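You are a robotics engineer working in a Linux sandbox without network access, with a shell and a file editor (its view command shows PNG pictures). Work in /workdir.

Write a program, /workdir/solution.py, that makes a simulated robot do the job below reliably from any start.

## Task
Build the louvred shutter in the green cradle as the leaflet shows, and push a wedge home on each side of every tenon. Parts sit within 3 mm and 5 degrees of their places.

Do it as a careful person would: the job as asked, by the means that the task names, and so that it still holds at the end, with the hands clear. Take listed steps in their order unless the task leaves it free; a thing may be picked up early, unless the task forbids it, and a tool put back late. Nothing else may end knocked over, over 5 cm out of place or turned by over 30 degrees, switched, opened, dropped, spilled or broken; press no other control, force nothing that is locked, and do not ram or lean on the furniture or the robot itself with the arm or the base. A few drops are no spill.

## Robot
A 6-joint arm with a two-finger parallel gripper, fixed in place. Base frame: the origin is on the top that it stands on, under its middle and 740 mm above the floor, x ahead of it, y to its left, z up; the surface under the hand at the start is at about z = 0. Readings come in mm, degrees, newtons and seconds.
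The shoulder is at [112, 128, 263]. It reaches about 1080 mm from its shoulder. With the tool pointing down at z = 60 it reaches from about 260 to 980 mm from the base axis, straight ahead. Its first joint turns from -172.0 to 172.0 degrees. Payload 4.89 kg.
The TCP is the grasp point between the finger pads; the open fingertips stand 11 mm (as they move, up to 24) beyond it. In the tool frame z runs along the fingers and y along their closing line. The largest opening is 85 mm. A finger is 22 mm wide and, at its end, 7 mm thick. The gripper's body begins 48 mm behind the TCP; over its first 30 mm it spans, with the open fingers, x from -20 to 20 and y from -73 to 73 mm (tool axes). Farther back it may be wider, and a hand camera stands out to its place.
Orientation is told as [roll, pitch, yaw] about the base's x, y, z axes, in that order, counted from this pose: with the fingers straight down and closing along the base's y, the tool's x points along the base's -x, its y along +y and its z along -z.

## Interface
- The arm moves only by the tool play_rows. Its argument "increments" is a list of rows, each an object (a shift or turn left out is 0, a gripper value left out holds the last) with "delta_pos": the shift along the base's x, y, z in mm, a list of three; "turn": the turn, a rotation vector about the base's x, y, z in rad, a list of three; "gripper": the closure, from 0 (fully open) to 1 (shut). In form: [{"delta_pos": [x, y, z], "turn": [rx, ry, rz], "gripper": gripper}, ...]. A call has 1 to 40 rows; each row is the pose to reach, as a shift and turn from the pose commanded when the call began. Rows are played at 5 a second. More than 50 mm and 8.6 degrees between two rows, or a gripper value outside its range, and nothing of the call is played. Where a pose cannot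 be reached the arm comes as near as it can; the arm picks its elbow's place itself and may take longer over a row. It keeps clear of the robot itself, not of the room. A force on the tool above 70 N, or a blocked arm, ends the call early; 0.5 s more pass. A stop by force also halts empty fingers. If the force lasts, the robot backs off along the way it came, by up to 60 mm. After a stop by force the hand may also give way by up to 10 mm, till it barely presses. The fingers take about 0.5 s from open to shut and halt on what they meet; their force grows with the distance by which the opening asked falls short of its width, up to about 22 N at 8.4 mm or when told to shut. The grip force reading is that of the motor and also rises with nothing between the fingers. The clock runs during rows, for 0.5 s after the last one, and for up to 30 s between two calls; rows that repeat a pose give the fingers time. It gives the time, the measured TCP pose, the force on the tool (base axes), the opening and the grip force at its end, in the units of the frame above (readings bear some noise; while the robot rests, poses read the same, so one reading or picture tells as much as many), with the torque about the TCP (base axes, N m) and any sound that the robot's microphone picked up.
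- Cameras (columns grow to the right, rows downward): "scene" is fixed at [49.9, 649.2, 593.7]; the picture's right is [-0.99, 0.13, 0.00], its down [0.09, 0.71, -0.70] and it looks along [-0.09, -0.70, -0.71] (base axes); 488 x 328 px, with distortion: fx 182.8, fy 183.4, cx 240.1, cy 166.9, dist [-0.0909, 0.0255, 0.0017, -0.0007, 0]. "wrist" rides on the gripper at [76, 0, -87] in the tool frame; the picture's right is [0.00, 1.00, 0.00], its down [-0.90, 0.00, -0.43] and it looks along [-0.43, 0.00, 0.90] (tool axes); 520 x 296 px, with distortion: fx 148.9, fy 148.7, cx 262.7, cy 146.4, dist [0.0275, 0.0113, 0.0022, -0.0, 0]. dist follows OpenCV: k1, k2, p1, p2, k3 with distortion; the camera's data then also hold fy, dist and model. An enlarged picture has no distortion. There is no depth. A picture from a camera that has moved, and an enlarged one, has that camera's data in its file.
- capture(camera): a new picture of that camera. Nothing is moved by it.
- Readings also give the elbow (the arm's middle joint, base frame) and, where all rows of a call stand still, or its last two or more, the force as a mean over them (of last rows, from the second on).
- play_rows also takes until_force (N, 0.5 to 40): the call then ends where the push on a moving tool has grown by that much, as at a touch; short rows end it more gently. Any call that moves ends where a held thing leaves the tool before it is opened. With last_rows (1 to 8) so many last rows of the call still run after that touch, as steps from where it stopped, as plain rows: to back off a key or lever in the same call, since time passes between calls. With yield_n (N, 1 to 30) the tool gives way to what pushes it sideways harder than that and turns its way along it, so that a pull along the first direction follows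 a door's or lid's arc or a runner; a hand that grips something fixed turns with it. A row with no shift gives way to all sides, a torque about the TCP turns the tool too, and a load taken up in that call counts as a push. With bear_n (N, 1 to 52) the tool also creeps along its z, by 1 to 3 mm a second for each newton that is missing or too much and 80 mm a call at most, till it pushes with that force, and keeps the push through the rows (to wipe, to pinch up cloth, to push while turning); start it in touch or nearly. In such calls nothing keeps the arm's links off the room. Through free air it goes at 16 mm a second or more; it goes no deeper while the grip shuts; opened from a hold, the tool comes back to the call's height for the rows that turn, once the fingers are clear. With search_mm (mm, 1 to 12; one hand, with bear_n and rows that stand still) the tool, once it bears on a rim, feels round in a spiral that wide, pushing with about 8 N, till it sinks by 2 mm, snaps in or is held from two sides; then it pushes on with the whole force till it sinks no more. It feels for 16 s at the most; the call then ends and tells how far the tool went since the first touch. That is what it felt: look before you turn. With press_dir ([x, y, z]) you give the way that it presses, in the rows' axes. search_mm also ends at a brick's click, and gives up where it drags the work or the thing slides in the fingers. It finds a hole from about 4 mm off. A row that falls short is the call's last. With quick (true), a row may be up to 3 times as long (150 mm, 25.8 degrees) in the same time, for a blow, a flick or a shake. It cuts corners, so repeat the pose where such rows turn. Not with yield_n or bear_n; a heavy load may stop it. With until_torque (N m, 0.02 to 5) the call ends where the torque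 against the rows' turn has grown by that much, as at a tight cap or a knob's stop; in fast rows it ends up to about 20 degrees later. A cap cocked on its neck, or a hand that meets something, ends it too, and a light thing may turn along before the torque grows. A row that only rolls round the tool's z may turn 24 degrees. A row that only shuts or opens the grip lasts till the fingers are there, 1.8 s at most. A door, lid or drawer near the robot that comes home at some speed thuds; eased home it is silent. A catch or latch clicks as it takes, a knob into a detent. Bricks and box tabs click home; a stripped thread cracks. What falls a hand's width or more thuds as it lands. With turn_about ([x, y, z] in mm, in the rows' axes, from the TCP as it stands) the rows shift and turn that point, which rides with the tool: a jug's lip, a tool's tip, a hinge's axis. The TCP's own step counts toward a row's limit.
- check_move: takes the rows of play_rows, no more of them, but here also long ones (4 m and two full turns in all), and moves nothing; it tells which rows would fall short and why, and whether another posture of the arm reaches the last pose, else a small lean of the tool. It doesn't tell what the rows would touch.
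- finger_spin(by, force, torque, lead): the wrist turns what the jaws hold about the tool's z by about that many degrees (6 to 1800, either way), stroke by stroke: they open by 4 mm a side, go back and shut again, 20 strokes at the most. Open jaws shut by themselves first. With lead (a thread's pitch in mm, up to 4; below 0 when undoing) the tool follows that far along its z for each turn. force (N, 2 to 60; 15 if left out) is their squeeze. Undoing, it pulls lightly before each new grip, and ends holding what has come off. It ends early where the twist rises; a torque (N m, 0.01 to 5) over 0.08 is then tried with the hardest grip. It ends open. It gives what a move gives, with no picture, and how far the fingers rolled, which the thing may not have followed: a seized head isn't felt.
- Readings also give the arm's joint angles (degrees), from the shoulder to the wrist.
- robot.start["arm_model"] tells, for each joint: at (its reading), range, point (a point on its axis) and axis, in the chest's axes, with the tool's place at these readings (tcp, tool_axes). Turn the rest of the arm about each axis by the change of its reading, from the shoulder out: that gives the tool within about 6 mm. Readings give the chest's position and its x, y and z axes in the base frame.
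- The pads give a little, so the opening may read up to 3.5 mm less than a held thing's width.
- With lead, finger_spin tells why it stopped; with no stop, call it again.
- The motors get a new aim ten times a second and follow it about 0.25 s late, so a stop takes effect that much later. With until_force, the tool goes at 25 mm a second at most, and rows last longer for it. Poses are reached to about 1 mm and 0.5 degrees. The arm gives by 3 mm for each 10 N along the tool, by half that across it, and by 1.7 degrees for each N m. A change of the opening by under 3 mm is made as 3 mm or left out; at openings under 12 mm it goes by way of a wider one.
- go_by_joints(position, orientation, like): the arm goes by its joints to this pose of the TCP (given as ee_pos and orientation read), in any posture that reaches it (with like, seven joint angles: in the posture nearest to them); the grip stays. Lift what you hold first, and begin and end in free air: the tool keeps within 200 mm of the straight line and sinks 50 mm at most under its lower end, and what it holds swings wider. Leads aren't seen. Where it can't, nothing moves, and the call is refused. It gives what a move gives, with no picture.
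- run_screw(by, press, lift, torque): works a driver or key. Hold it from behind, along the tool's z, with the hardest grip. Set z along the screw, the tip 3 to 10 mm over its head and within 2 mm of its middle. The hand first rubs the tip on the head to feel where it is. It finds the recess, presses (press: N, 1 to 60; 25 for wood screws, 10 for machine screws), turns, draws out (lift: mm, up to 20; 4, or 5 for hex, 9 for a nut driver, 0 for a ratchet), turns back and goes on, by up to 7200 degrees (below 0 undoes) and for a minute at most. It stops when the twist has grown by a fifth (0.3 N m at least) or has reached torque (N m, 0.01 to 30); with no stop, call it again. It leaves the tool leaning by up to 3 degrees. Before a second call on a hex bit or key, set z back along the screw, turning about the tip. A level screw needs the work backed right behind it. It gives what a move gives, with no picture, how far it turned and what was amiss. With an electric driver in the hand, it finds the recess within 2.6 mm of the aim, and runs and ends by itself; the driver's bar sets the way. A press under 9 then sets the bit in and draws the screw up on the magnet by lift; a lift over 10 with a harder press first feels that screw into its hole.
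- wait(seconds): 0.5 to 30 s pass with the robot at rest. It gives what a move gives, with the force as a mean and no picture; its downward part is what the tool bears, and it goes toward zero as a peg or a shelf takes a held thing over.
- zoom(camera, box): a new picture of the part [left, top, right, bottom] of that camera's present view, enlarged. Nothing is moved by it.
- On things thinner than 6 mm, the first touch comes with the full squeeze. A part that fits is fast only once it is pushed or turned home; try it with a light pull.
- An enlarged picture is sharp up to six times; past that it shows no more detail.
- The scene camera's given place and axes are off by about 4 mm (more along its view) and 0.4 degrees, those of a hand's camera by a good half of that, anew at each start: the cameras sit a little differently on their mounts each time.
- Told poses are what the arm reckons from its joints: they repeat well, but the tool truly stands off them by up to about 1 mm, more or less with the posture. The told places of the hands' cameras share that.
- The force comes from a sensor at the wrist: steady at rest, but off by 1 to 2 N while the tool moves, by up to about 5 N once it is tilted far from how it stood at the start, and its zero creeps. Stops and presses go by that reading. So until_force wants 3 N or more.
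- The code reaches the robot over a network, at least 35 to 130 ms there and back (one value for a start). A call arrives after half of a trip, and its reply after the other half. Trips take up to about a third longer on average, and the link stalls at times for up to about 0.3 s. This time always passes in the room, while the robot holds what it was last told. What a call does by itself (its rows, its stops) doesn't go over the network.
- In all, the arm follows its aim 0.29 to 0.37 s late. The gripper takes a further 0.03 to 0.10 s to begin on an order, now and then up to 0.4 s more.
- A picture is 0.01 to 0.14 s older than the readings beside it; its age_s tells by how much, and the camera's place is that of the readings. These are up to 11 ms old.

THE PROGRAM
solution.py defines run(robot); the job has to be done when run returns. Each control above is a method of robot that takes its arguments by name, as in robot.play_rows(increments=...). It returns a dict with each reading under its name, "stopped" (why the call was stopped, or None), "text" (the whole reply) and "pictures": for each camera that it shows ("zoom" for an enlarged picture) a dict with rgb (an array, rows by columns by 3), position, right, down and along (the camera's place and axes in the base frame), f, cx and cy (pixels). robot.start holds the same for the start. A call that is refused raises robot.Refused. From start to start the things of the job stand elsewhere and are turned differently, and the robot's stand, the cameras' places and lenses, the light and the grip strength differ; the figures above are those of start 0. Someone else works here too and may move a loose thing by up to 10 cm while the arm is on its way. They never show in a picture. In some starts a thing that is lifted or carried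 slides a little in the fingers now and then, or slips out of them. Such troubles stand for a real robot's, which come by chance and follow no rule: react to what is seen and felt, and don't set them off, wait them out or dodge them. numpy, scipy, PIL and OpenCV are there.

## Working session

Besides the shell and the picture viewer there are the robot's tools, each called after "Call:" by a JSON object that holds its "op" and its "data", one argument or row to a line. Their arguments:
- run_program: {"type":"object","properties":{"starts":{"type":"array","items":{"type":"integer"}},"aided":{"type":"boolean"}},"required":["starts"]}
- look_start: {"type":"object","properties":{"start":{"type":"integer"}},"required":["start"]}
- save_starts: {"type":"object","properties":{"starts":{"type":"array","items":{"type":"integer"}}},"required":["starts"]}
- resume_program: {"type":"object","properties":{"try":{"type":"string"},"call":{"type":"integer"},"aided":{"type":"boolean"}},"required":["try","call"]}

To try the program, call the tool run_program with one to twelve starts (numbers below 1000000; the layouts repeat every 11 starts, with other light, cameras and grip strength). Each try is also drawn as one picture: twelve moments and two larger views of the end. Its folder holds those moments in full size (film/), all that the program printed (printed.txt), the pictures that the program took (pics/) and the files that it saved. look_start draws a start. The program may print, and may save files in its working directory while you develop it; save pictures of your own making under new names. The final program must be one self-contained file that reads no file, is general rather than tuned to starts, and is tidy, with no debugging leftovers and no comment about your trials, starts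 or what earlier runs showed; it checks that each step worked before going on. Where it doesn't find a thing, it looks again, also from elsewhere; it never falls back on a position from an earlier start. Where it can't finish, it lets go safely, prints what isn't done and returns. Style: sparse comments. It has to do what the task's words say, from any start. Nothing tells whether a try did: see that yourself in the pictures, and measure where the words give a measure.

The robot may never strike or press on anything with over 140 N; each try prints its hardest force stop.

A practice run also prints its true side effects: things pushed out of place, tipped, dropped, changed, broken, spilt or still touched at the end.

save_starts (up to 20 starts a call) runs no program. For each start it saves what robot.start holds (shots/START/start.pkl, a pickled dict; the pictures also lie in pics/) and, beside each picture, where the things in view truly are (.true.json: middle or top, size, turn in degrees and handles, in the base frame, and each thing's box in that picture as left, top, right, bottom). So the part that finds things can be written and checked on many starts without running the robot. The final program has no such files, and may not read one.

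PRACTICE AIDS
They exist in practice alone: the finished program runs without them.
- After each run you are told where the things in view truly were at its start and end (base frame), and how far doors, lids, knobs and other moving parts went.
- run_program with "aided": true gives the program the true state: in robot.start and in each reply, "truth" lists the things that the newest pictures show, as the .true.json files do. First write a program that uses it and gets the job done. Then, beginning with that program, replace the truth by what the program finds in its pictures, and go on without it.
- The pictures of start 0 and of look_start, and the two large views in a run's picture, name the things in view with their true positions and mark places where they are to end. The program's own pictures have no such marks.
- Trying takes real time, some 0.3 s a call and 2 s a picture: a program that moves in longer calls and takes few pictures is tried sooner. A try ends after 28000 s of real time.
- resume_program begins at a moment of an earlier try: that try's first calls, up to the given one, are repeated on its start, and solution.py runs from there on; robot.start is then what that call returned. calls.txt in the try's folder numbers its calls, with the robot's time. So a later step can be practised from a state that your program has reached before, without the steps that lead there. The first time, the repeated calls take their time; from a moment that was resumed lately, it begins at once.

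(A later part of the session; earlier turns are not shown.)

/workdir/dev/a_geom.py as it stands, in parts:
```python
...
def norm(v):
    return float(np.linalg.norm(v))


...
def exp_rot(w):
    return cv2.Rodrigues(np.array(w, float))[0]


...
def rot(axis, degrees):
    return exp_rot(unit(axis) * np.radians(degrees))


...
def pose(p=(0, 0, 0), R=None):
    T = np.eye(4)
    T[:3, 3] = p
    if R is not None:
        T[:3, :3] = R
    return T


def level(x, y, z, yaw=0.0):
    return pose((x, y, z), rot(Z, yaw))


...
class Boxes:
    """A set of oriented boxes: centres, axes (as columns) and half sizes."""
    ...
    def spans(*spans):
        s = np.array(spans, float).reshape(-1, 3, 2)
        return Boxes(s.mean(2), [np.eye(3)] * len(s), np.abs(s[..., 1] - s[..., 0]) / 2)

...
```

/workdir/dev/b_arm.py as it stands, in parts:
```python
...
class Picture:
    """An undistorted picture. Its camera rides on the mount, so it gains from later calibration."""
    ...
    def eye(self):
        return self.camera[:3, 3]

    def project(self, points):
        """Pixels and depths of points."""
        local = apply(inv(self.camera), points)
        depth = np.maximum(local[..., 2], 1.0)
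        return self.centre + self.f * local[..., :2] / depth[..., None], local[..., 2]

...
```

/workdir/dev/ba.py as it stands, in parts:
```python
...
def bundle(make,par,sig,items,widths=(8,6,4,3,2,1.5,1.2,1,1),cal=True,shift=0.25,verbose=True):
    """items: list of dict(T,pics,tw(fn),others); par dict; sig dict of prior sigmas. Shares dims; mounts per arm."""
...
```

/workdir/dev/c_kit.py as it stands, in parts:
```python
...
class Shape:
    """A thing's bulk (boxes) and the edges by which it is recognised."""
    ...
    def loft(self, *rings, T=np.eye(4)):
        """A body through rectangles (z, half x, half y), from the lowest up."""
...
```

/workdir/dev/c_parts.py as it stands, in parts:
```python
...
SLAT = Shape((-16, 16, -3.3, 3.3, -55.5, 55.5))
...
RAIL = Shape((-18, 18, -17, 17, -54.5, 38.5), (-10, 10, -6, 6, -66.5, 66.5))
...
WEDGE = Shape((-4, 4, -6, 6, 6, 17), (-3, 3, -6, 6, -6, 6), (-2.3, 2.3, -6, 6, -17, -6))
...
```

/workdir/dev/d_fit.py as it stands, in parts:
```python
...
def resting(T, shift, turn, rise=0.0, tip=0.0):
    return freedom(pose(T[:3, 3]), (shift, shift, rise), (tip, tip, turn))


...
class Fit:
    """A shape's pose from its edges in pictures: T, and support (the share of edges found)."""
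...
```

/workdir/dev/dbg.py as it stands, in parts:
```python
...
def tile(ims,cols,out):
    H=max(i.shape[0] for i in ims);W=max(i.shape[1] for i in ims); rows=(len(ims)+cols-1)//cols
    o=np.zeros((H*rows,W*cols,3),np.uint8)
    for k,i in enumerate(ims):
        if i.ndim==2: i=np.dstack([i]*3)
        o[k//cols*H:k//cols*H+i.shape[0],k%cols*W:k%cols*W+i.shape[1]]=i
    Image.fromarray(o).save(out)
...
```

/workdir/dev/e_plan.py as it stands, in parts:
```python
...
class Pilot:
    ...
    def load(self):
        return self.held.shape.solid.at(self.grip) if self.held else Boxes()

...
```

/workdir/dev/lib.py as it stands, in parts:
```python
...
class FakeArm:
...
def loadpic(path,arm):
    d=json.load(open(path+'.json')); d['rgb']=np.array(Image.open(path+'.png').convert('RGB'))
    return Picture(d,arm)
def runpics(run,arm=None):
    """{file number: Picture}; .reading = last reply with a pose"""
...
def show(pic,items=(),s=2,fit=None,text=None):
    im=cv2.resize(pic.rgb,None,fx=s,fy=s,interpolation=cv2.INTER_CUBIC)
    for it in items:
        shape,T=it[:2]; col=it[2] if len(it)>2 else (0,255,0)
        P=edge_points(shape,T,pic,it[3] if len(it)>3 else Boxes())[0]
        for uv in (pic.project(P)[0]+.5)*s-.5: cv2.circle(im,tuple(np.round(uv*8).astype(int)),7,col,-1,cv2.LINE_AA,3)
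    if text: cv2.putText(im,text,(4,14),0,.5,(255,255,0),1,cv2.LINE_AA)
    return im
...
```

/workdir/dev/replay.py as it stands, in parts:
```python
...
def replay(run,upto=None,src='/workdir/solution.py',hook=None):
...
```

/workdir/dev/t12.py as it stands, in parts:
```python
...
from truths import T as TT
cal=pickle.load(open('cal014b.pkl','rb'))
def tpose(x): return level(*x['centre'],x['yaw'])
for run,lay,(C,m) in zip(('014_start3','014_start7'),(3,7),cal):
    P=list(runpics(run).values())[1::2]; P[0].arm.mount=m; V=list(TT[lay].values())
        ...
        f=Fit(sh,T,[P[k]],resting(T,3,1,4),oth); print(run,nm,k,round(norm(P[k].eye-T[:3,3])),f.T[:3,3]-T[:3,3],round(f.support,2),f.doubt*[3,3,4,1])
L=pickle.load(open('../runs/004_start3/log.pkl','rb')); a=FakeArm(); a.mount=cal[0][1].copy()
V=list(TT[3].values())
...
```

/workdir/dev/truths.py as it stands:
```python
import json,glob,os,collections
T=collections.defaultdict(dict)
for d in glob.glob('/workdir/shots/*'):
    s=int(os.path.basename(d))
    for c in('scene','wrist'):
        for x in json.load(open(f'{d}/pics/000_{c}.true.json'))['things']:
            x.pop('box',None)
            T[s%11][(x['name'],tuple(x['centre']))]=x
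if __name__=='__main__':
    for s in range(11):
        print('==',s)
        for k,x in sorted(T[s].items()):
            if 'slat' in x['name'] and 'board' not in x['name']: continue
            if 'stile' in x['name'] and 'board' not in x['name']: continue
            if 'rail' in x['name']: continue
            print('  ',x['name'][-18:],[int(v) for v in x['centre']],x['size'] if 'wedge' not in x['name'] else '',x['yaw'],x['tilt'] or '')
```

Call:
{"op": "run_program", "data": {
  "starts": [10],
  "aided": true
}}

```text
start 10: the program crashed; ended at 81 s after 55 calls; force stops 0; side effects: none; picture: runs/016_start10/film.png
truly, at the start (base frame, mm): lower stile middle [823.0, 377.0, 23.0], turned -42.0 degrees; upper stile middle [872.0, 432.0, 23.0], turned -42.0 degrees; tenoned rail middle [679.0, 382.0, 76.0], turned -132.0 degrees; tenoned rail middle [761.0, 308.0, 76.0], turned -132.0 degrees; tenoned rail middle [843.0, 235.0, 76.0], turned -132.0 degrees; oak slat middle [336.0, 25.0, 64.0], turned -135.0 degrees; oak slat middle [288.0, -23.0, 64.0], turned -135.0 degrees; oak slat middle [392.0, -32.0, 64.0], turned -135.0 degrees; oak slat middle [344.0, -80.0, 64.0], turned -135.0 degrees; oak slat middle [449.0, -88.0, 64.0], turned -135.0 degrees; oak slat middle [401.0, -136.0, 64.0], turned -135.0 degrees; oak slat middle [506.0, -145.0, 64.0], turned -135.0 degrees; oak slat middle [457.0, -193.0, 64.0], turned -135.0 degrees; small walnut wedge middle [579.0, -160.0, 3.0], turned 135.0 degrees; small walnut wedge middle [360.0, -166.0, 25.0], turned 120.0 degrees; small walnut wedge middle [359.0, -264.0, 25.0], turned 81.0 degrees
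truly, at the end (base frame, mm): lower stile middle [608.0, 113.0, 29.0], turned -135.0 degrees; upper stile middle [872.0, 432.0, 23.0], turned -42.0 degrees; tenoned rail middle [679.0, 382.0, 76.0], turned -132.0 degrees; tenoned rail middle [761.0, 308.0, 76.0], turned -132.0 degrees; tenoned rail middle [843.0, 235.0, 76.0], turned -132.0 degrees; oak slat middle [590.0, 209.0, 16.0], turned -74.0 degrees; oak slat middle [288.0, -23.0, 64.0], turned -135.0 degrees; oak slat middle [392.0, -32.0, 64.0], turned -135.0 degrees; oak slat middle [344.0, -80.0, 64.0], turned -135.0 degrees; oak slat middle [449.0, -88.0, 64.0], turned -135.0 degrees; oak slat middle [401.0, -136.0, 64.0], turned -135.0 degrees; oak slat middle [506.0, -145.0, 64.0], turned -135.0 degrees; oak slat middle [457.0, -193.0, 64.0], turned -135.0 degrees; small walnut wedge middle [579.0, -160.0, 3.0], turned 135.0 degrees; small walnut wedge middle [360.0, -166.0, 25.0], turned 120.0 degrees; shutter cradle middle [608.0, 113.0, 16.0], turned -135.0 degrees
Traceback (most recent call last):
  File "solution.py", line 970, in run
    try: _run(r)
         ~~~~^^^
  File "solution.py", line 938, in run
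    g,S=p.choose(sl,low.T@level(x,0,15-9+55.5,45)); p.pick(sl,g); p.insert(low,S,9,125,8,[rectpts(low.T,x-30,x+30,-20,20,15)]); p.release()
        ~~~~~~~~^^^^^^^^^^^^^^^^^^^^^^^^^^^^^^^^^^
  File "solution.py", line 871, in choose
    say('grasp',part.name,best and (round(best[0],1),best[1].lean,best[1].width)); return best[1:]
                                                                                          ~~~~^^^^
TypeError: 'NoneType' object is not subscriptable
```

```bash
cd /workdir/runs; d=$(ls | tail -1); echo $d; wc $d/notes.txt; sed -n '24,75p' $d/notes.txt | cut -c1-160
```

```text
016_start10
  46  710 3702 016_start10/notes.txt
   step [-0.7  -0.41 -0.7 ] F [-4.7  0.  18.7] Tq [-0.07  0.07  0.04] 34.0 None 
  held [-0.06  0.05 -0.67] [-0.02 -0.13 -0.08] 0.84 110 [0.04 0.2  0.33 0.92 0.2  0.09]
  fix [1.12 0.43 0.  ] [0.   0.   0.03] 0.84 39 [0.14 0.14 0.52]
    open t 52.8 p [607.43 112.94  43.37] aim-p [ 0.1 -0.1  0. ] F [0.2 0.1 0.4] Tq [-0.03  0.04  0.01] w 44.4 0.1 None
low [ 0.38 -0.1  29.35] [ 0.    0.   -0.01] 0.8635855742897338
grasp oak slat (np.float64(6.3), 12, 32)
pre oak slat moved [0.24 1.26 0.37] [ 0.23 -0.07 -0.11] 0.66 157
    down t 62.9 p [338.73  22.54 122.97] aim-p [ 0.01 -0.53 -0.34] F [1.2 0.4 0.2] Tq [-0.07  0.14  0.02] w 48.4 0.0 None
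    shut t 64.6 p [338.73  22.54 122.57] aim-p [ 0.01 -0.53  0.06] F [1.  0.  0.1] Tq [-0.03  0.13  0.04] w 32.0 39.7 None
    lift t 66.1 p [338.53  22.64 142.47] aim-p [ 0.21 -0.63  0.16] F [ 1.  0. -1.] Tq [-0.02  0.13  0.  ] w 32.0 39.6 None
    hover t 70.2 p [665.13 188.34 193.77] aim-p [-0.23 -0.5   0.27] F [ 0.6 -0.5 -0.2] Tq [0.02 0.05 0.  ] w 32.0 39.5 None
  held [ 1.57  0.72 -1.92] [-0.13  0.17  0.34] 0.48 165 [0.09 0.04 0.19 0.14 0.04 0.21]
  fix [-0.45 -0.12  0.  ] [ 0.   0.  -0.2] 0.83 75 [0.09 0.1  0.47]
  held [-0.29  0.58  0.49] [ 0.59  0.01 -0.39] 0.57 131 [0.11 0.05 0.22 0.16 0.05 0.25]
  fix [-0.69 -0.1   0.  ] [ 0.    0.   -0.03] 0.84 108 [0.07 0.08 0.29]
  servo [-0.03 -0.63  0.31] 0.11
  servo [-0.13 -0.13  0.11] 0.11
   step [-0.05  0.33 10.99] F [0.6 0.4 4.8] Tq [-0.09  0.22 -0.02] 32.0 None 
   step [-0.15  0.44 10.9 ] F [-0.4  0.  11.6] Tq [-0.08  0.39 -0.03] 32.0 None 
  held [ 0.2   0.01 -0.2 ] [ 0.08 -0.04 -0.23] 0.6 130 [0.11 0.05 0.23 0.15 0.05 0.23]
  fix [-0.4  0.1  0. ] [ 0.    0.   -0.08] 0.83 110 [0.07 0.08 0.28]
    open t 79.5 p [687.53 187.64 158.37] aim-p [ 0.1  0.1 -0.1] F [1.3 0.1 0.2] Tq [-0.05  0.15  0.  ] w 41.6 0.2 None
grasp oak slat None
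```

```bash
cd /workdir/dev && cat > rp.py <<'EOF'
# replay and record all Fits: FITS = list of (shape name, Fit, pics, others, T0)
from replay import *
from lib import show,tile,rect,cv2
FITS=[]
def hook(g):
    F=g['Fit']; init=F.__init__
    def new(s,shape,T,pictures,twists,others=None,*a,**k):
        others=others if others is not None else g['Boxes']()
        init(s,shape,T,pictures,twists,others,*a,**k)
        s.name=[n for n,v in g.items() if v is shape][:1]; s.shape=shape; s.pics=pictures; s.others=others; s.T0=T; s.call=g['REPLAY'].k; s.twists=twists; FITS.append(s)
    F.__init__=new
def go(run,upto=None):
    g,F=replay(run,upto,hook=hook); return g,F
def draw(f,s=2,more=()):
    return show(f.pics[0],[(x.shape,x.T,c,x.others) for x,c in zip((f,*more),((0,255,0),(255,0,255),(0,255,255)))],s,text=f"{f.call} {f.name} {f.support:.2f}")
EOF
cat > t13.py <<'EOF'
from rp import *
g,F=go('016_start10')
fs=[i for i,f in enumerate(FITS) if f.name==['SLAT']]
tile([draw(FITS[fs[0]],1.6)]+[draw(FITS[i],1.6,[FITS[i+1]]) for i in fs[1:]],2,'../pics/m.png')
EOF
python3 t13.py 2>&1 | tail -1
```

```text
stopped: TypeError 'NoneType' object is not subscriptable
```

View /workdir/pics/m.png

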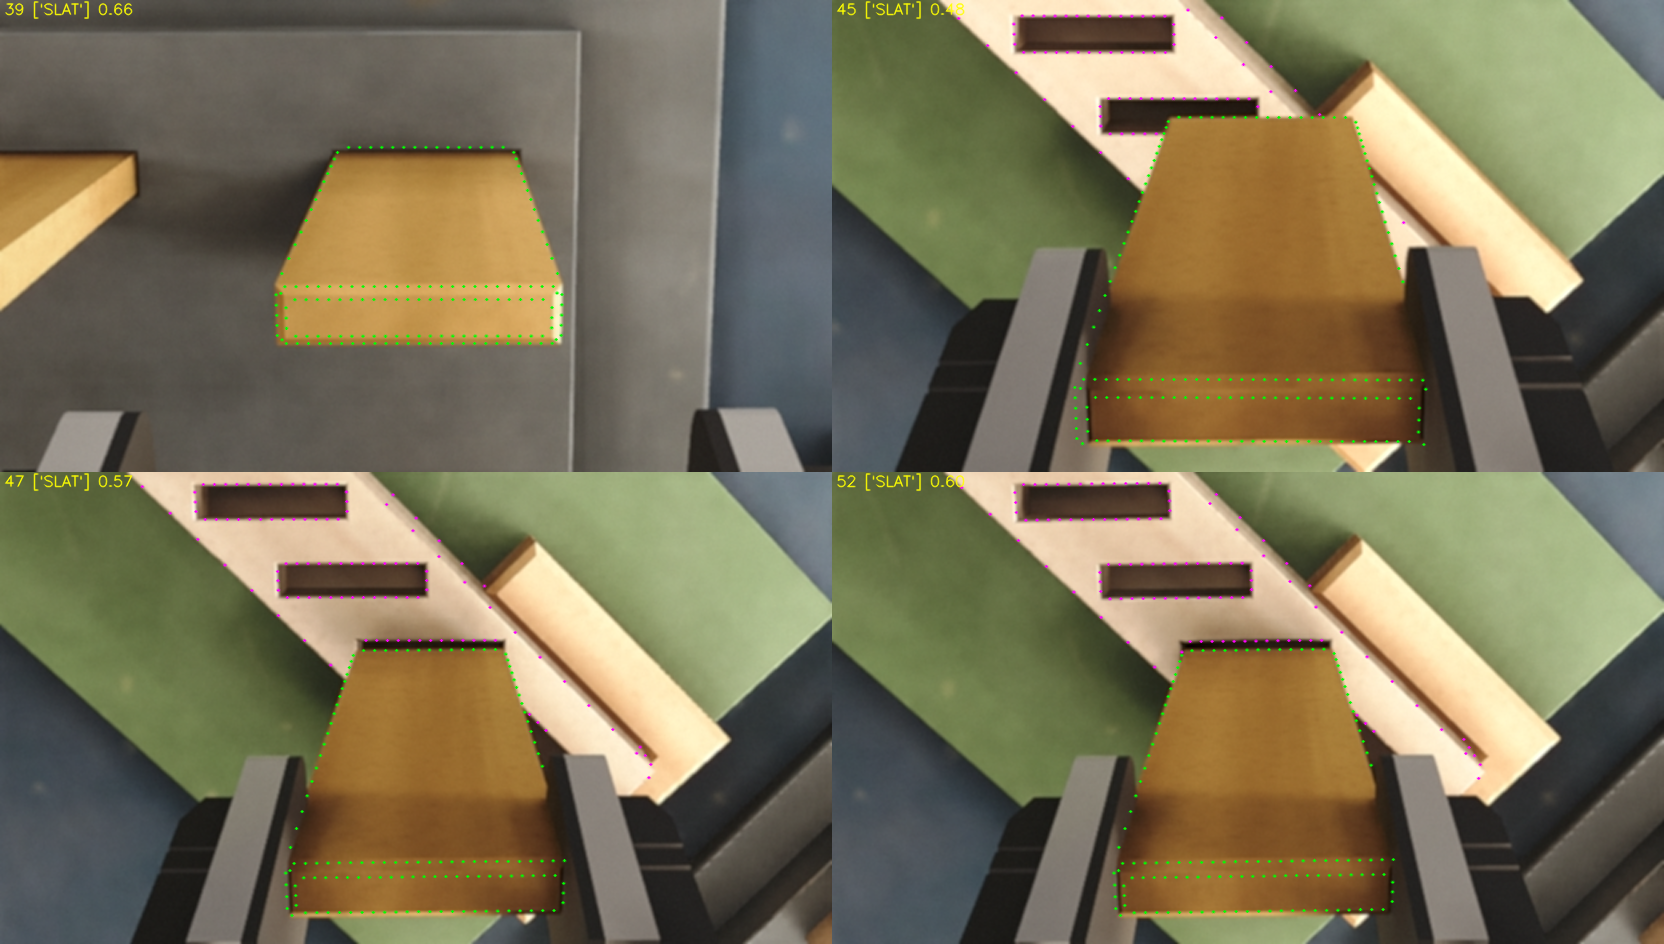

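```bash
cd /workdir/dev && cat > t15.py <<'EOF'
from ba import *
from truths import T as TT
cal=pickle.load(open('cal014b.pkl','rb'))
def tpose(x): return level(*x['centre'],x['yaw'])
a7=FakeArm(); a7.mount=cal[1][1].copy(); a3=FakeArm(); a3.mount=cal[0][1].copy()
P9={k:loadpic(f'../runs/009_start7/pics/{k:03d}_zoom',a7) for k in (76,78)}
def mks(hx,hy,c,cv):
    return Shape((-hx,hx,-hy,hy,-55.5+cv,55.5-cv)).loft((-55.5,hx-c,hy-c),(-55.5+cv,hx,hy),(55.5-cv,hx,hy),(55.5,hx-c,hy-c))
sl=[x for x in TT[7].values() if x['name']=='oak slat']
best=max(sl,key=lambda x:-norm(P9[76].project(np.array(x['centre'])+Z*55)[0]-(260,150)))
T=tpose(best); T[2,3]=63.5; f=Fit(SLAT,T,[P9[76]],resting(T,2,2)); rack=Boxes.spans((-900,900,-900,900,0,22))
a10=FakeArm(); a10.mount=pose((2.13,2.1,-1.49),exp_rot(np.radians([-.03,-.05,.33]))); Q=runpics('016_start10',a10); q=[p for p in Q.values()]
T2=level(336,25,63.5,-135); pic=[p for p in q if p.f>700 and abs(p.eye[0]-400)<150][0]; f2=Fit(SLAT,T2,[pic],resting(T2,2,2),rack)
its=[dict(T=f.T,pics=[P9[76],P9[78]],tw=lambda T:resting(T,2,2,1,.5),others=rack),dict(T=f2.T,pics=[pic],tw=lambda T:resting(T,2,2,1,.5),others=rack)]
p=dict(hx=16,hy=3.5,c=1,cv=1)
p=bundle(mks,p,dict(hx=0,hy=.4,c=.3,cv=.3),its,cal=False,widths=(3,2,1.5,1,1,1))
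ims=[show(P9[76],[(mks(**p),its[0]['T'],(0,255,0),rack)],3)[150:600,350:1150]]
# rail
L=pickle.load(open('../runs/004_start3/log.pkl','rb')); P={i:Picture(d['pic'],a3) for i,d in enumerate(L)}
def mkr(hx,hy,tx,ty,z0,z1,c,ux,uy):
    return Shape((-hx,hx,-hy,hy,z0,z1),(-tx,tx,-ty,ty,-66.5+c,66.5-c)).loft((-66.5,tx-c,ty-c),(-66.5+c,tx,ty),(z0,tx,ty)).loft((z0,hx,hy),(z1,hx,hy)).loft((z1,ux,uy),(66.5-c,ux,uy),(66.5,ux-c,uy-c))
V=list(TT[3].values()); rails=[x for x in V if 'rail' in x['name']]; its=[]
P14=list(runpics('014_start3',a3).values())[1::2]
for x in rails[:2]:
    T=tpose(x); T[2,3]=75.5; its.append(dict(T=Fit(RAIL,T,[P[7],P14[12]],resting(T,2,2),rack).T,pics=[P[7],P14[12]],tw=lambda T:resting(T,2,2,.5,.3),others=rack))
c=[]
for R in (rot(Y,90),rot(Y,90)@rot(Z,90)):
  for yaw in (121,121+180,31,211):
    T=pose((337,461,18),rot(Z,yaw)@R); f=Fit(RAIL,T,[P[6]],resting(T,3,3,1)); c.append((f.support,f.T))
its.append(dict(T=max(c,key=lambda c:c[0])[1],pics=[P[6]],tw=lambda T:resting(T,2,2,1,1)))
p=dict(hx=18,hy=17,tx=10,ty=6,z0=-54.5,z1=38.5,c=1,ux=10,uy=6)
p=bundle(mkr,p,dict(hx=0,hy=0,tx=.4,ty=.4,z0=1.5,z1=1.5,c=.3,ux=.4,uy=.4),its,cal=False,widths=(5,4,3,2,1.5,1,1,1))
ims+=[show(P[7],[(mkr(**p),i['T'],(0,255,0),rack) for i in its[:2]],2.4)[100:700,400:1200],show(P[6],[(mkr(**p),its[2]['T'])],2.4)[200:600,200:1000]]
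def mkw(a,b,ya,yb): return Shape((-2,2,-6,6,-17,17)).loft((-17,a,ya),(17,b,yb))
T=level(408,-305,17,-132); f=Fit(WEDGE,T,[P[8],P[9]],resting(T,2,5)); its=[dict(T=f.T,pics=[P[8],P[9]],tw=lambda T:resting(T,2,2))]
p=bundle(mkw,dict(a=2.15,b=4.5,ya=6,yb=6),dict(a=.5,b=.5,ya=.5,yb=.5),its,cal=False,widths=(3,2,1.5,1,1,1))
ims+=[np.hstack([show(P[k],[(mkw(**p),its[0]['T'])],3)[220:680,620:950] for k in(8,9)])]
tile(ims,2,'../pics/m.png')
EOF
python3 t15.py
```

```text
hy=3.51(0.03) c=1.02(0.03) cv=0.97(0.07)
[336.92  25.88  63.81] rv[   0.15   -0.02 -135.06]
[336.51  24.1   64.21] rv[  -0.     -0.07 -135.03]
[[ 0.79  0.79  0.76]
 [ 0.1   0.11  0.17]
 [ 0.11 -0.11  0.  ]
 [ 0.08 -0.09 -0.  ]
 [ 0.06  0.09  0.19]]
tx=9.92(0.13) ty=5.88(0.39) z0=-53.62(0.22) z1=37.00(0.13) c=0.13(0.06) ux=9.84(0.06) uy=6.03(0.05)
[ 32.79 253.43  73.83] rv[ -0.64   1.16 -54.49]
[124.1  317.92  77.53] rv[ -0.32   0.41 -53.76]
[336.35 461.52  13.94] rv[48.65 92.19 88.85]
[[ 0.83  0.79  0.71  0.77  0.82]
 [ 0.39  0.51  0.75  0.45  0.38]
 [ 0.39  0.34  0.12  0.1   0.  ]
 [ 0.03  0.11 -0.    0.03  0.  ]
 [ 0.07 -0.02  0.1  -0.03  0.89]]
a=2.21(0.06) b=4.65(0.04) ya=4.79(0.22) yb=5.82(0.07)
[ 407.58 -305.55   17.  ] rv[  -0.     -0.   -132.44]
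[[ 0.75  0.78]
 [ 0.52  0.45]
 [ 0.11 -0.11]
 [ 0.09 -0.14]
 [-0.16  0.1 ]]
```

View /workdir/pics/m.png

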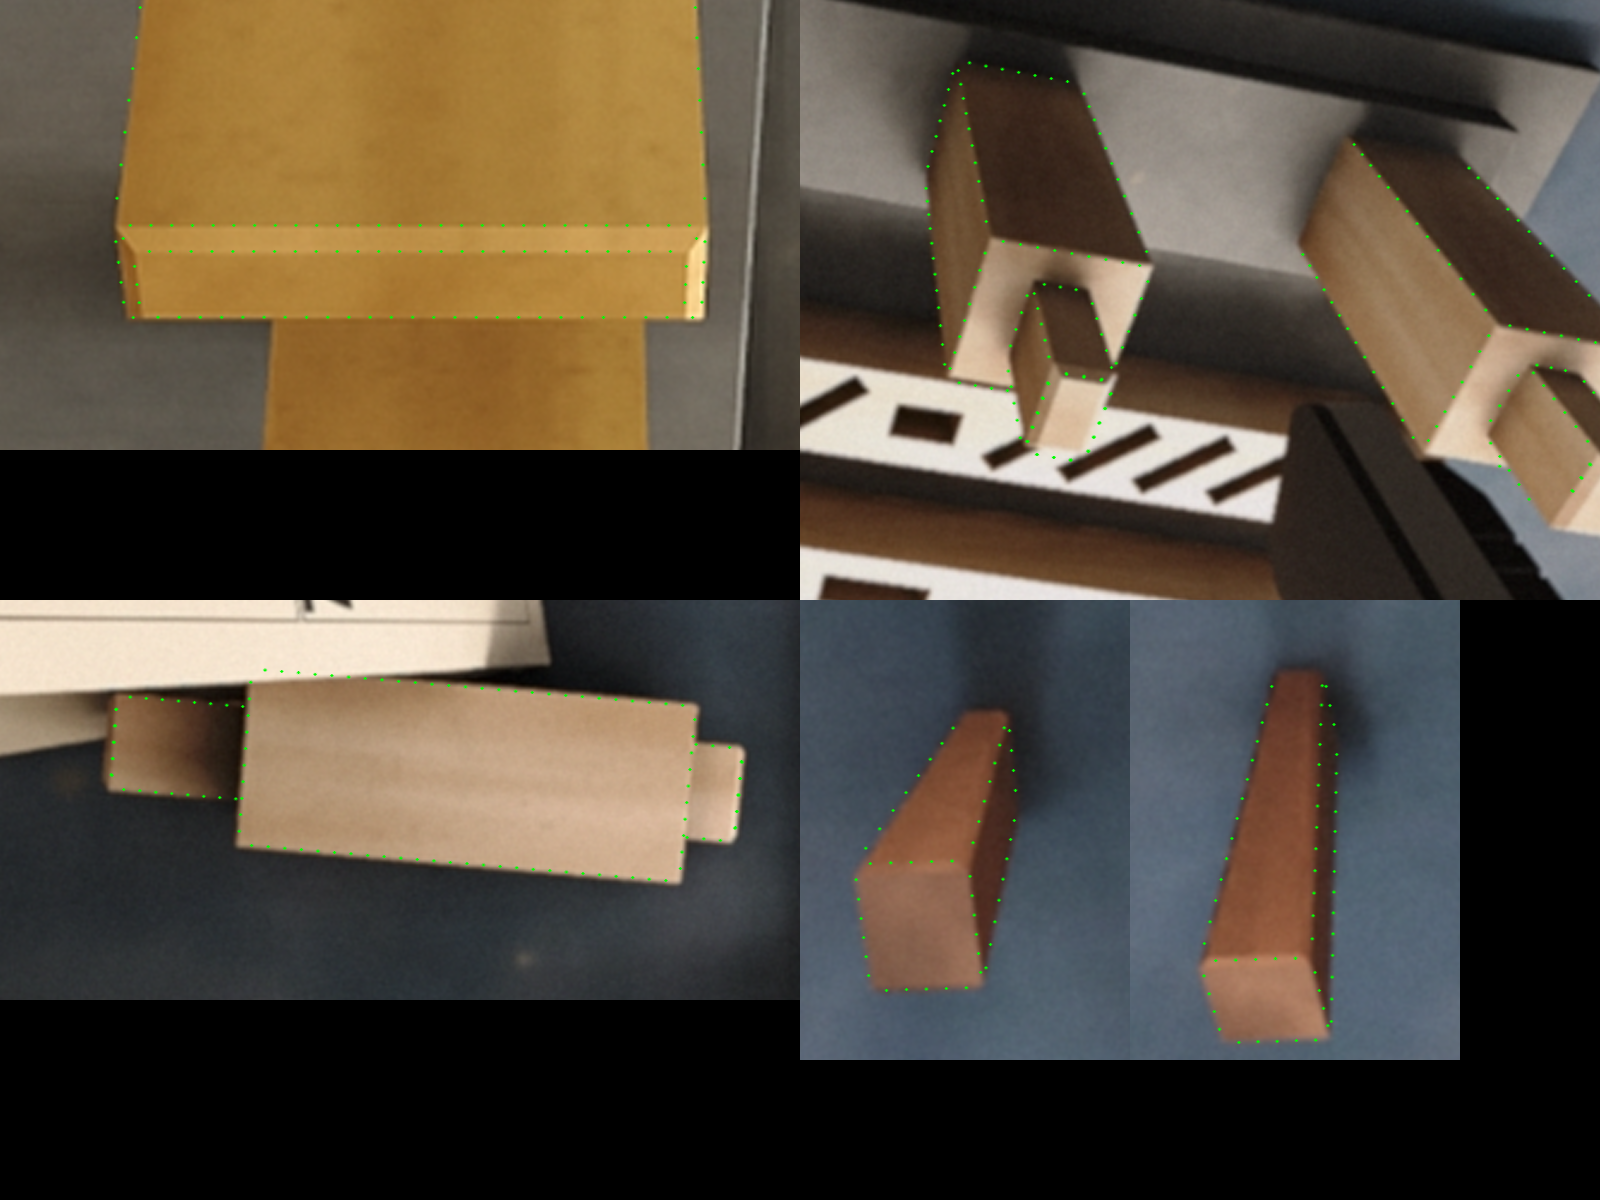

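```bash
cd /workdir/dev && wc -l *.py && cat mk.sh && cat a_geom.py b_arm.py
```

```text
  244 a_geom.py
  125 b_arm.py
   45 ba.py
   47 base0.py
   53 c_kit.py
   70 c_parts.py
   42 d_find.py
  161 d_fit.py
   33 dbg.py
   18 e1.py
   33 e2.py
   21 e3.py
   29 e4.py
   11 e5.py
   24 e6.py
   96 e7.py
  155 e_plan.py
   21 fake.py
   44 lib.py
   32 replay.py
   15 rp.py
   14 t1.py
   24 t10.py
   43 t11.py
   24 t12.py
    4 t13.py
   15 t14.py
   38 t15.py
    9 t2.py
   31 t3.py
   29 t4.py
   25 t5.py
   22 t6.py
   38 t7.py
   12 t8.py
   12 t9.py
   16 truths.py
   25 z_log.py
 1700 total
#!/bin/bash
# mk.sh extra...  -> solution.py with logger
cd /workdir/dev; cat a_geom.py b_arm.py c_kit.py c_parts.py d_fit.py d_find.py e_plan.py "$@" z_log.py > ../solution.py; python3 -m py_compile ../solution.py && echo built
"""Builds the louvred shutter: lower stile, slats, rails, upper stile, wedges."""
import itertools

import cv2
import numpy as np
from scipy import ndimage
from scipy.spatial.transform import Rotation

# ---------------------------------------------------------------- geometry

X, Y, Z = np.eye(3)
DOWN = np.diag([-1.0, 1.0, -1.0])
CORNERS = np.array(list(itertools.product((-1.0, 1.0), repeat=3)))


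def vec(*values):
    return np.array(values, float)


def norm(v):
    return float(np.linalg.norm(v))


def unit(v):
    return np.asarray(v, float) / max(norm(v), 1e-12)


def cross(a, b):
    return vec(a[1] * b[2] - a[2] * b[1], a[2] * b[0] - a[0] * b[2], a[0] * b[1] - a[1] * b[0])


def exp_rot(w):
    return cv2.Rodrigues(np.array(w, float))[0]


def log_rot(R):
    return Rotation.from_matrix(R).as_rotvec()


def rot(axis, degrees):
    return exp_rot(unit(axis) * np.radians(degrees))


def angle(a, b):
    return float(np.degrees(np.arccos(np.clip(unit(a) @ unit(b), -1, 1))))


def heading(v):
    return float(np.degrees(np.arctan2(v[1], v[0])))


def pose(p=(0, 0, 0), R=None):
    T = np.eye(4)
    T[:3, 3] = p
    if R is not None:
        T[:3, :3] = R
    return T


def level(x, y, z, yaw=0.0):
    return pose((x, y, z), rot(Z, yaw))


def inv(T):
    return pose(-T[:3, :3].T @ T[:3, 3], T[:3, :3].T)


def apply(T, points):
    return np.asarray(points, float) @ T[:3, :3].T + T[:3, 3]


def shifted(T, d):
    return pose(T[:3, 3] + d, T[:3, :3])


def turned(T, R, about):
    return pose(about + R @ (T[:3, 3] - about), R @ T[:3, :3])


def apart(A, B):
    """Distance (mm) and angle (degrees) between two poses."""
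    cosine = (np.trace(A[:3, :3].T @ B[:3, :3]) - 1) / 2
    return norm(A[:3, 3] - B[:3, 3]), float(np.degrees(np.arccos(np.clip(cosine, -1, 1))))


def between(A, B, step=45.0, turn=8.0):
    """Evenly spaced poses after A, up to B."""
    d, w = B[:3, 3] - A[:3, 3], log_rot(B[:3, :3] @ A[:3, :3].T)
    n = max(1, int(np.ceil(max(norm(d) / step, np.degrees(norm(w)) / turn))))
    return [pose(A[:3, 3] + d * k / n, exp_rot(w * k / n) @ A[:3, :3]) for k in range(1, n + 1)]


class Boxes:
    """A set of oriented boxes: centres, axes (as columns) and half sizes."""

    def __init__(self, centres=(), axes=(), halves=()):
        self.c = np.array(centres, float).reshape(-1, 3)
        self.a = np.array(axes, float).reshape(-1, 3, 3)
        self.h = np.array(halves, float).reshape(-1, 3)

    @staticmethod
    def spans(*spans):
        s = np.array(spans, float).reshape(-1, 3, 2)
        return Boxes(s.mean(2), [np.eye(3)] * len(s), np.abs(s[..., 1] - s[..., 0]) / 2)

    @staticmethod
    def join(sets):
        sets = list(sets) + [Boxes()]
        return Boxes(*(np.concatenate([getattr(s, k) for s in sets]) for k in "cah"))

    def __add__(self, other):
        return Boxes.join([self, other])

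    def at(self, T):
        return Boxes(apply(T, self.c), T[:3, :3] @ self.a, self.h)

    def __getitem__(self, which):
        return Boxes(self.c[which], self.a[which], self.h[which])

    def grown(self, by):
        return Boxes(self.c, self.a, self.h + by)

    def corners(self):
        return self.c[:, None] + np.einsum("nij,nkj->nki", self.a, CORNERS * self.h[:, None])

    def gap(self, other, far=40.0):
        """A lower bound on the distance between the sets (separating axes), at most far."""
        if not len(self.c) or not len(other.c):
            return far
        reach = [np.einsum("nij,nj->ni", np.abs(s.a), s.h) for s in (self, other)]
        d = other.c[None] - self.c[:, None]
        i, j = np.nonzero((np.abs(d) - reach[0][:, None] - reach[1][None]).max(2) < far)
        if not len(i):
            return far
        a, b = self.a[i].transpose(0, 2, 1), other.a[j].transpose(0, 2, 1)
        mixed = np.cross(a[:, :, None], b[:, None]).reshape(-1, 9, 3)
        length = np.linalg.norm(mixed, axis=2, keepdims=True)
        mixed = np.where(length > 1e-3, mixed / np.maximum(length, 1e-3), a[:, :1])
        axes = np.concatenate([a, b, mixed], 1)
        room = (np.abs(axes @ d[i, j][..., None]) - np.abs(axes @ self.a[i]) @ self.h[i][..., None]
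                - np.abs(axes @ other.a[j]) @ other.h[j][..., None])
        return min(far, float(room.max(1).min()))

    def hide(self, eye, points, slack=0.6):
        """Which of the points lie behind a box, seen from the eye."""
        if not len(self.c) or not len(points):
            return np.zeros(len(points), bool)
        rays = points - eye
        length = np.linalg.norm(rays, axis=1)
        d = (rays / length[:, None]) @ self.a
        d = np.where(np.abs(d) < 1e-9, 1e-9, d)
        o = np.einsum("nij,ni->nj", self.a, eye - self.c)[:, None]
        one, two = (-self.h[:, None] - o) / d, (self.h[:, None] - o) / d
        near, far = np.minimum(one, two).max(2), np.maximum(one, two).min(2)
        return ((near < far) & (near > 0) & (near < length - slack)).any(0)


# ---------------------------------------------------------------- the robot's shape

SHOULDER = vec(60, 0, 263)
UPPER_ARM, FOREARM, SIDE, WRIST, HAND = 425.0, 392.0, 134.0, 100.0, 242.1
JOINT_LOW = vec(-165, -90, 9, -62, 14, -172)
JOINT_HIGH = vec(165, 108, 157, 268, 166, 172)
FULL_OPENING = 85.0
LENS = pose((75.75, 0, -87), np.array([[0, 1, 0], [-0.90261, 0, -0.43046], [-0.43046, 0, 0.90261]]).T)
STAND = Boxes.spans((-145, 145, -215, 145, 78, 102), (-125, 125, -125, 125, 0, 78))
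TRUNK = Boxes.spans((0, 120, -60, 60, 100, 330), (-140, -90, -215, -165, 100, 1200))
# How far the upper arm may lean back, by the first joint's angle, before the elbow meets the mast.
MAST_FIRST = (5, 20, 30, 40, 55, 70, 80, 90, 100, 110, 130, 165)
MAST_LEAN = (-90, -26, -20, -16.5, -15, -13, -10, -7, -3, 0, 4, 8)


def joints_for(T):
    """Joint angles (degrees) for a tool pose, elbow up; None where it is out of range."""
    t = T[:3, 2]
    w = T[:3, 3] - HAND * t - SHOULDER
    rho = np.hypot(w[0], w[1])
    if rho <= SIDE + 1:
        return None
    q1 = np.arctan2(w[1], w[0]) - np.arcsin(SIDE / rho)
    out, left = vec(np.cos(q1), np.sin(q1), 0), vec(-np.sin(q1), np.cos(q1), 0)
    a = unit(cross(t, left))
    w = w - WRIST * a
    r, z = w @ out, w[2]
    bend = (r * r + z * z - UPPER_ARM ** 2 - FOREARM ** 2) / (2 * UPPER_ARM * FOREARM)
    if abs(bend) > 1:
        return None
    q3 = np.arccos(bend)
    q2 = np.arctan2(r, z) - np.arctan2(FOREARM * np.sin(q3), UPPER_ARM + FOREARM * bend)
    q4 = (q2 + q3 - np.arctan2(-a[2], a @ out) + 1.33) % (2 * np.pi) - 1.33
    q6 = np.arctan2(-cross(t, a) @ T[:3, 0], -a @ T[:3, 0])
    q = np.degrees([q1, q2, q3, q4, np.arccos(np.clip(t @ left, -1, 1)), q6])
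    return q if (q >= JOINT_LOW).all() and (q <= JOINT_HIGH).all() else None


def arm_frames(q):
    """The tool's pose and the arm's links (as boxes) at these joint angles."""
    q1, q2, q3, q4, q5, q6 = np.radians(q)
    out, left = vec(np.cos(q1), np.sin(q1), 0), vec(-np.sin(q1), np.cos(q1), 0)
    upper, fore = (out * np.sin(b) + Z * np.cos(b) for b in (q2, q2 + q3))
    a = out * np.cos(q2 + q3 - q4) - Z * np.sin(q2 + q3 - q4)
    t = cross(left, a) * np.sin(q5) + left * np.cos(q5)
    x = -a * np.cos(q6) - cross(t, a) * np.sin(q6)
    elbow = SHOULDER + UPPER_ARM * upper
    wrist = elbow + FOREARM * fore
    neck = wrist + SIDE * left + WRIST * a
    links = [(SHOULDER + 138 * left + upper * 212, upper, left, (275, 58, 58)),
             (elbow + 7 * left + fore * 196, fore, left, (240, 48, 48)),
             (wrist + 40 * left, left, a, (92, 42, 42)),
             (neck - 55 * a, a, left, (100, 42, 42)),
             (neck + 25 * t, t, a, (80, 42, 42))]
    boxes = Boxes([k[0] for k in links], [np.array([k[1], k[2], cross(k[1], k[2])]).T for k in links],
                  [k[3] for k in links])
    return pose(neck + HAND * t, np.array([x, cross(t, x), t]).T), boxes


def tip_reach(width):
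    """How far the fingertips stand beyond the TCP."""
    return np.sqrt(57.5 ** 2 - (width / 2 - 5.7) ** 2) - 33.0


def finger_boxes(width):
    tip, h = tip_reach(width), width / 2
    steps = [(11, 7.5, 0, 38), (8, 15.5, 6, 14), (8, 19, 14, 24), (11, 25, 24, 38), (20, 31, 38, 58)]
    return Boxes.spans(*[(-x, x, s * h, s * (h + y), tip - a, tip - b) for s in (-1, 1) for x, y, a, b in steps])


def palm_boxes(width):
    wide = 62 + 11 * width / FULL_OPENING
    return Boxes.spans((-20, 20, -wide, wide, -95, tip_reach(width) - 58), (-39, 39, -44, 44, -145, -72),
                       (35, 104, -24, 24, -132, -78), (-62, -35, -20, 20, -128, -72))


def hand_boxes(width):
    return finger_boxes(width) + palm_boxes(width)


def self_clear(q, links, hand):
    """Whether the arm and hand keep off the robot itself."""
    if q[1] < np.interp(q[0], MAST_FIRST, MAST_LEAN):
        return False
    return ((hand + links[2:]).gap(links[:1] + TRUNK, 25) >= 22 and hand.gap(links[1:2], 25) >= 15
            and hand.gap(STAND, 25) >= 8)


# ---------------------------------------------------------------- pictures and motion


class Trouble(Exception):
    """A step did not work; it may be tried again."""


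def tool_turn(yaw, pitch=0.0, roll=0.0):
    return rot(Z, yaw) @ rot(Y, pitch) @ rot(X, roll) @ DOWN


class Picture:
    """An undistorted picture. Its camera rides on the mount, so it gains from later calibration."""

    def __init__(self, data, arm=None):
        self.f, self.centre = data["f"], vec(data["cx"], data["cy"])
        self.rgb = np.ascontiguousarray(data["rgb"])
        self.size = vec(self.rgb.shape[1], self.rgb.shape[0])
        if "dist" in data:
            seen = np.array([[self.f, 0, data["cx"]], [0, data["fy"], data["cy"]], [0, 0, 1]])
            ideal = np.array([[self.f, 0, data["cx"]], [0, self.f, data["cy"]], [0, 0, 1]])
            self.rgb = cv2.undistort(self.rgb, seen, np.array(data["dist"], float), None, ideal)
        u, _, v = np.linalg.svd(np.array([data["right"], data["down"], data["along"]]).T)
        self.told = pose(data["position"], u @ v)
        self.arm = arm
        self.tool = self.told @ inv(LENS) if arm else None
        self.hand = hand_boxes(arm.width).at(self.tool) if arm else Boxes()
        self.cache = {}

    @property
    def camera(self):
        return self.told @ self.arm.mount if self.arm else self.told

    @property
    def eye(self):
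        return self.camera[:3, 3]

    def project(self, points):
        """Pixels and depths of points."""
        local = apply(inv(self.camera), points)
        depth = np.maximum(local[..., 2], 1.0)
        return self.centre + self.f * local[..., :2] / depth[..., None], local[..., 2]

    def rays(self, pixels):
        flat = (np.asarray(pixels, float) - self.centre) / self.f
        return np.concatenate([flat, np.ones_like(flat[..., :1])], -1) @ self.camera[:3, :3].T

    def on_plane(self, pixels, z):
        rays = self.rays(pixels)
        return self.eye + rays * ((z - self.eye[2]) / np.minimum(rays[..., 2:], -1e-3))

    def holds(self, points, border=2):
        pixels, depth = self.project(points)
        return (depth > 20) & (pixels >= border).all(-1) & (pixels <= self.size - 1 - border).all(-1)


class Arm:
    """The robot's controls in terms of poses, with the last readings."""

    def __init__(self, robot):
        self.robot = robot
        self.mount, self.bias = np.eye(4), np.eye(4)
        self.lens = robot.start["pictures"]["wrist"]
        self.read(robot.start)
        # Poses are counted as the wrist camera's place tells them.
        tool = Picture(self.lens, self).tool
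        self.bias = pose(tool[:3, 3] - self.T[:3, 3], tool[:3, :3] @ self.T[:3, :3].T)
        self.read(robot.start)
        self.aim, self.opening = self.T.copy(), FULL_OPENING

    def read(self, reply):
        roll, pitch, yaw = reply["orientation"]
        self.T = pose(self.bias[:3, 3] + reply["ee_pos"], self.bias[:3, :3] @ tool_turn(yaw, pitch, roll))
        self.q = np.array(reply["joint angles"], float)[[0, 1, 3, 4, 5, 6]]
        self.force = np.array(reply["contact_force"], float)
        self.torque = np.array(reply["ft_torque"], float)
        self.width = max(0.0, float(reply["gripper_width"]))
        self.squeeze = float(reply["grip_force"])
        self.stopped = reply["stopped"]
        self.short = "out of reach" in reply["text"]

    def rows(self, path):
        closure = float(np.clip(1 - self.opening / FULL_OPENING, 0, 1))
        return [{"delta_pos": (T[:3, 3] - self.aim[:3, 3]).tolist(),
                 "turn": log_rot(T[:3, :3] @ self.aim[:3, :3].T).tolist(), "gripper": closure} for T in path]

    def play(self, path, opening=None, **options):
        """Plays poses as rows; False if the move ended early."""
        if opening is not None:
            self.opening = opening
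        dense = []
        for T in path:
            dense += between(dense[-1] if dense else self.aim, T, 49.0, 8.5)
        while dense:
            count = min(len(dense), 40)
            count = next((k for k in range(1, count) if apart(self.aim, dense[k])[1] > 170), count)
            chunk, dense = dense[:count], dense[count:]
            self.read(self.robot.play_rows(increments=self.rows(chunk), **options))
            if self.stopped or self.short:
                self.aim = self.T.copy()
                return False
            self.aim = chunk[-1]
        return True

    def wait(self, seconds=0.5):
        self.read(self.robot.wait(seconds=seconds))

    def whole_picture(self):
        return Picture(self.robot.capture(camera="wrist")["pictures"]["wrist"], self)

    def picture(self, points, border=1.1):
        """An enlarged wrist picture that holds the points."""
        lens = self.lens
        height, width = lens["rgb"].shape[:2]
        local = apply(inv(self.T @ LENS @ self.mount), np.reshape(points, (-1, 3)))
        flat = np.clip(local[:, :2] / np.maximum(local[:, 2:], 20), -2, 2)
        r2 = (flat ** 2).sum(1, keepdims=True)
        pixels = vec(lens["cx"], lens["cy"]) + lens["f"] * flat * (1 + lens["dist"][0] * r2 + lens["dist"][1] * r2 ** 2)
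        size = vec(width, height)
        half = size / 2 * np.clip((border * np.ptp(pixels, axis=0) / size).max(), 1 / 6, 0.9)
        middle = np.clip((pixels.min(0) + pixels.max(0)) / 2, half, size - half)
        box = [int(round(v)) for v in (*(middle - half), *(middle + half))]
        return Picture(self.robot.zoom(camera="wrist", box=box)["pictures"]["zoom"], self)
```

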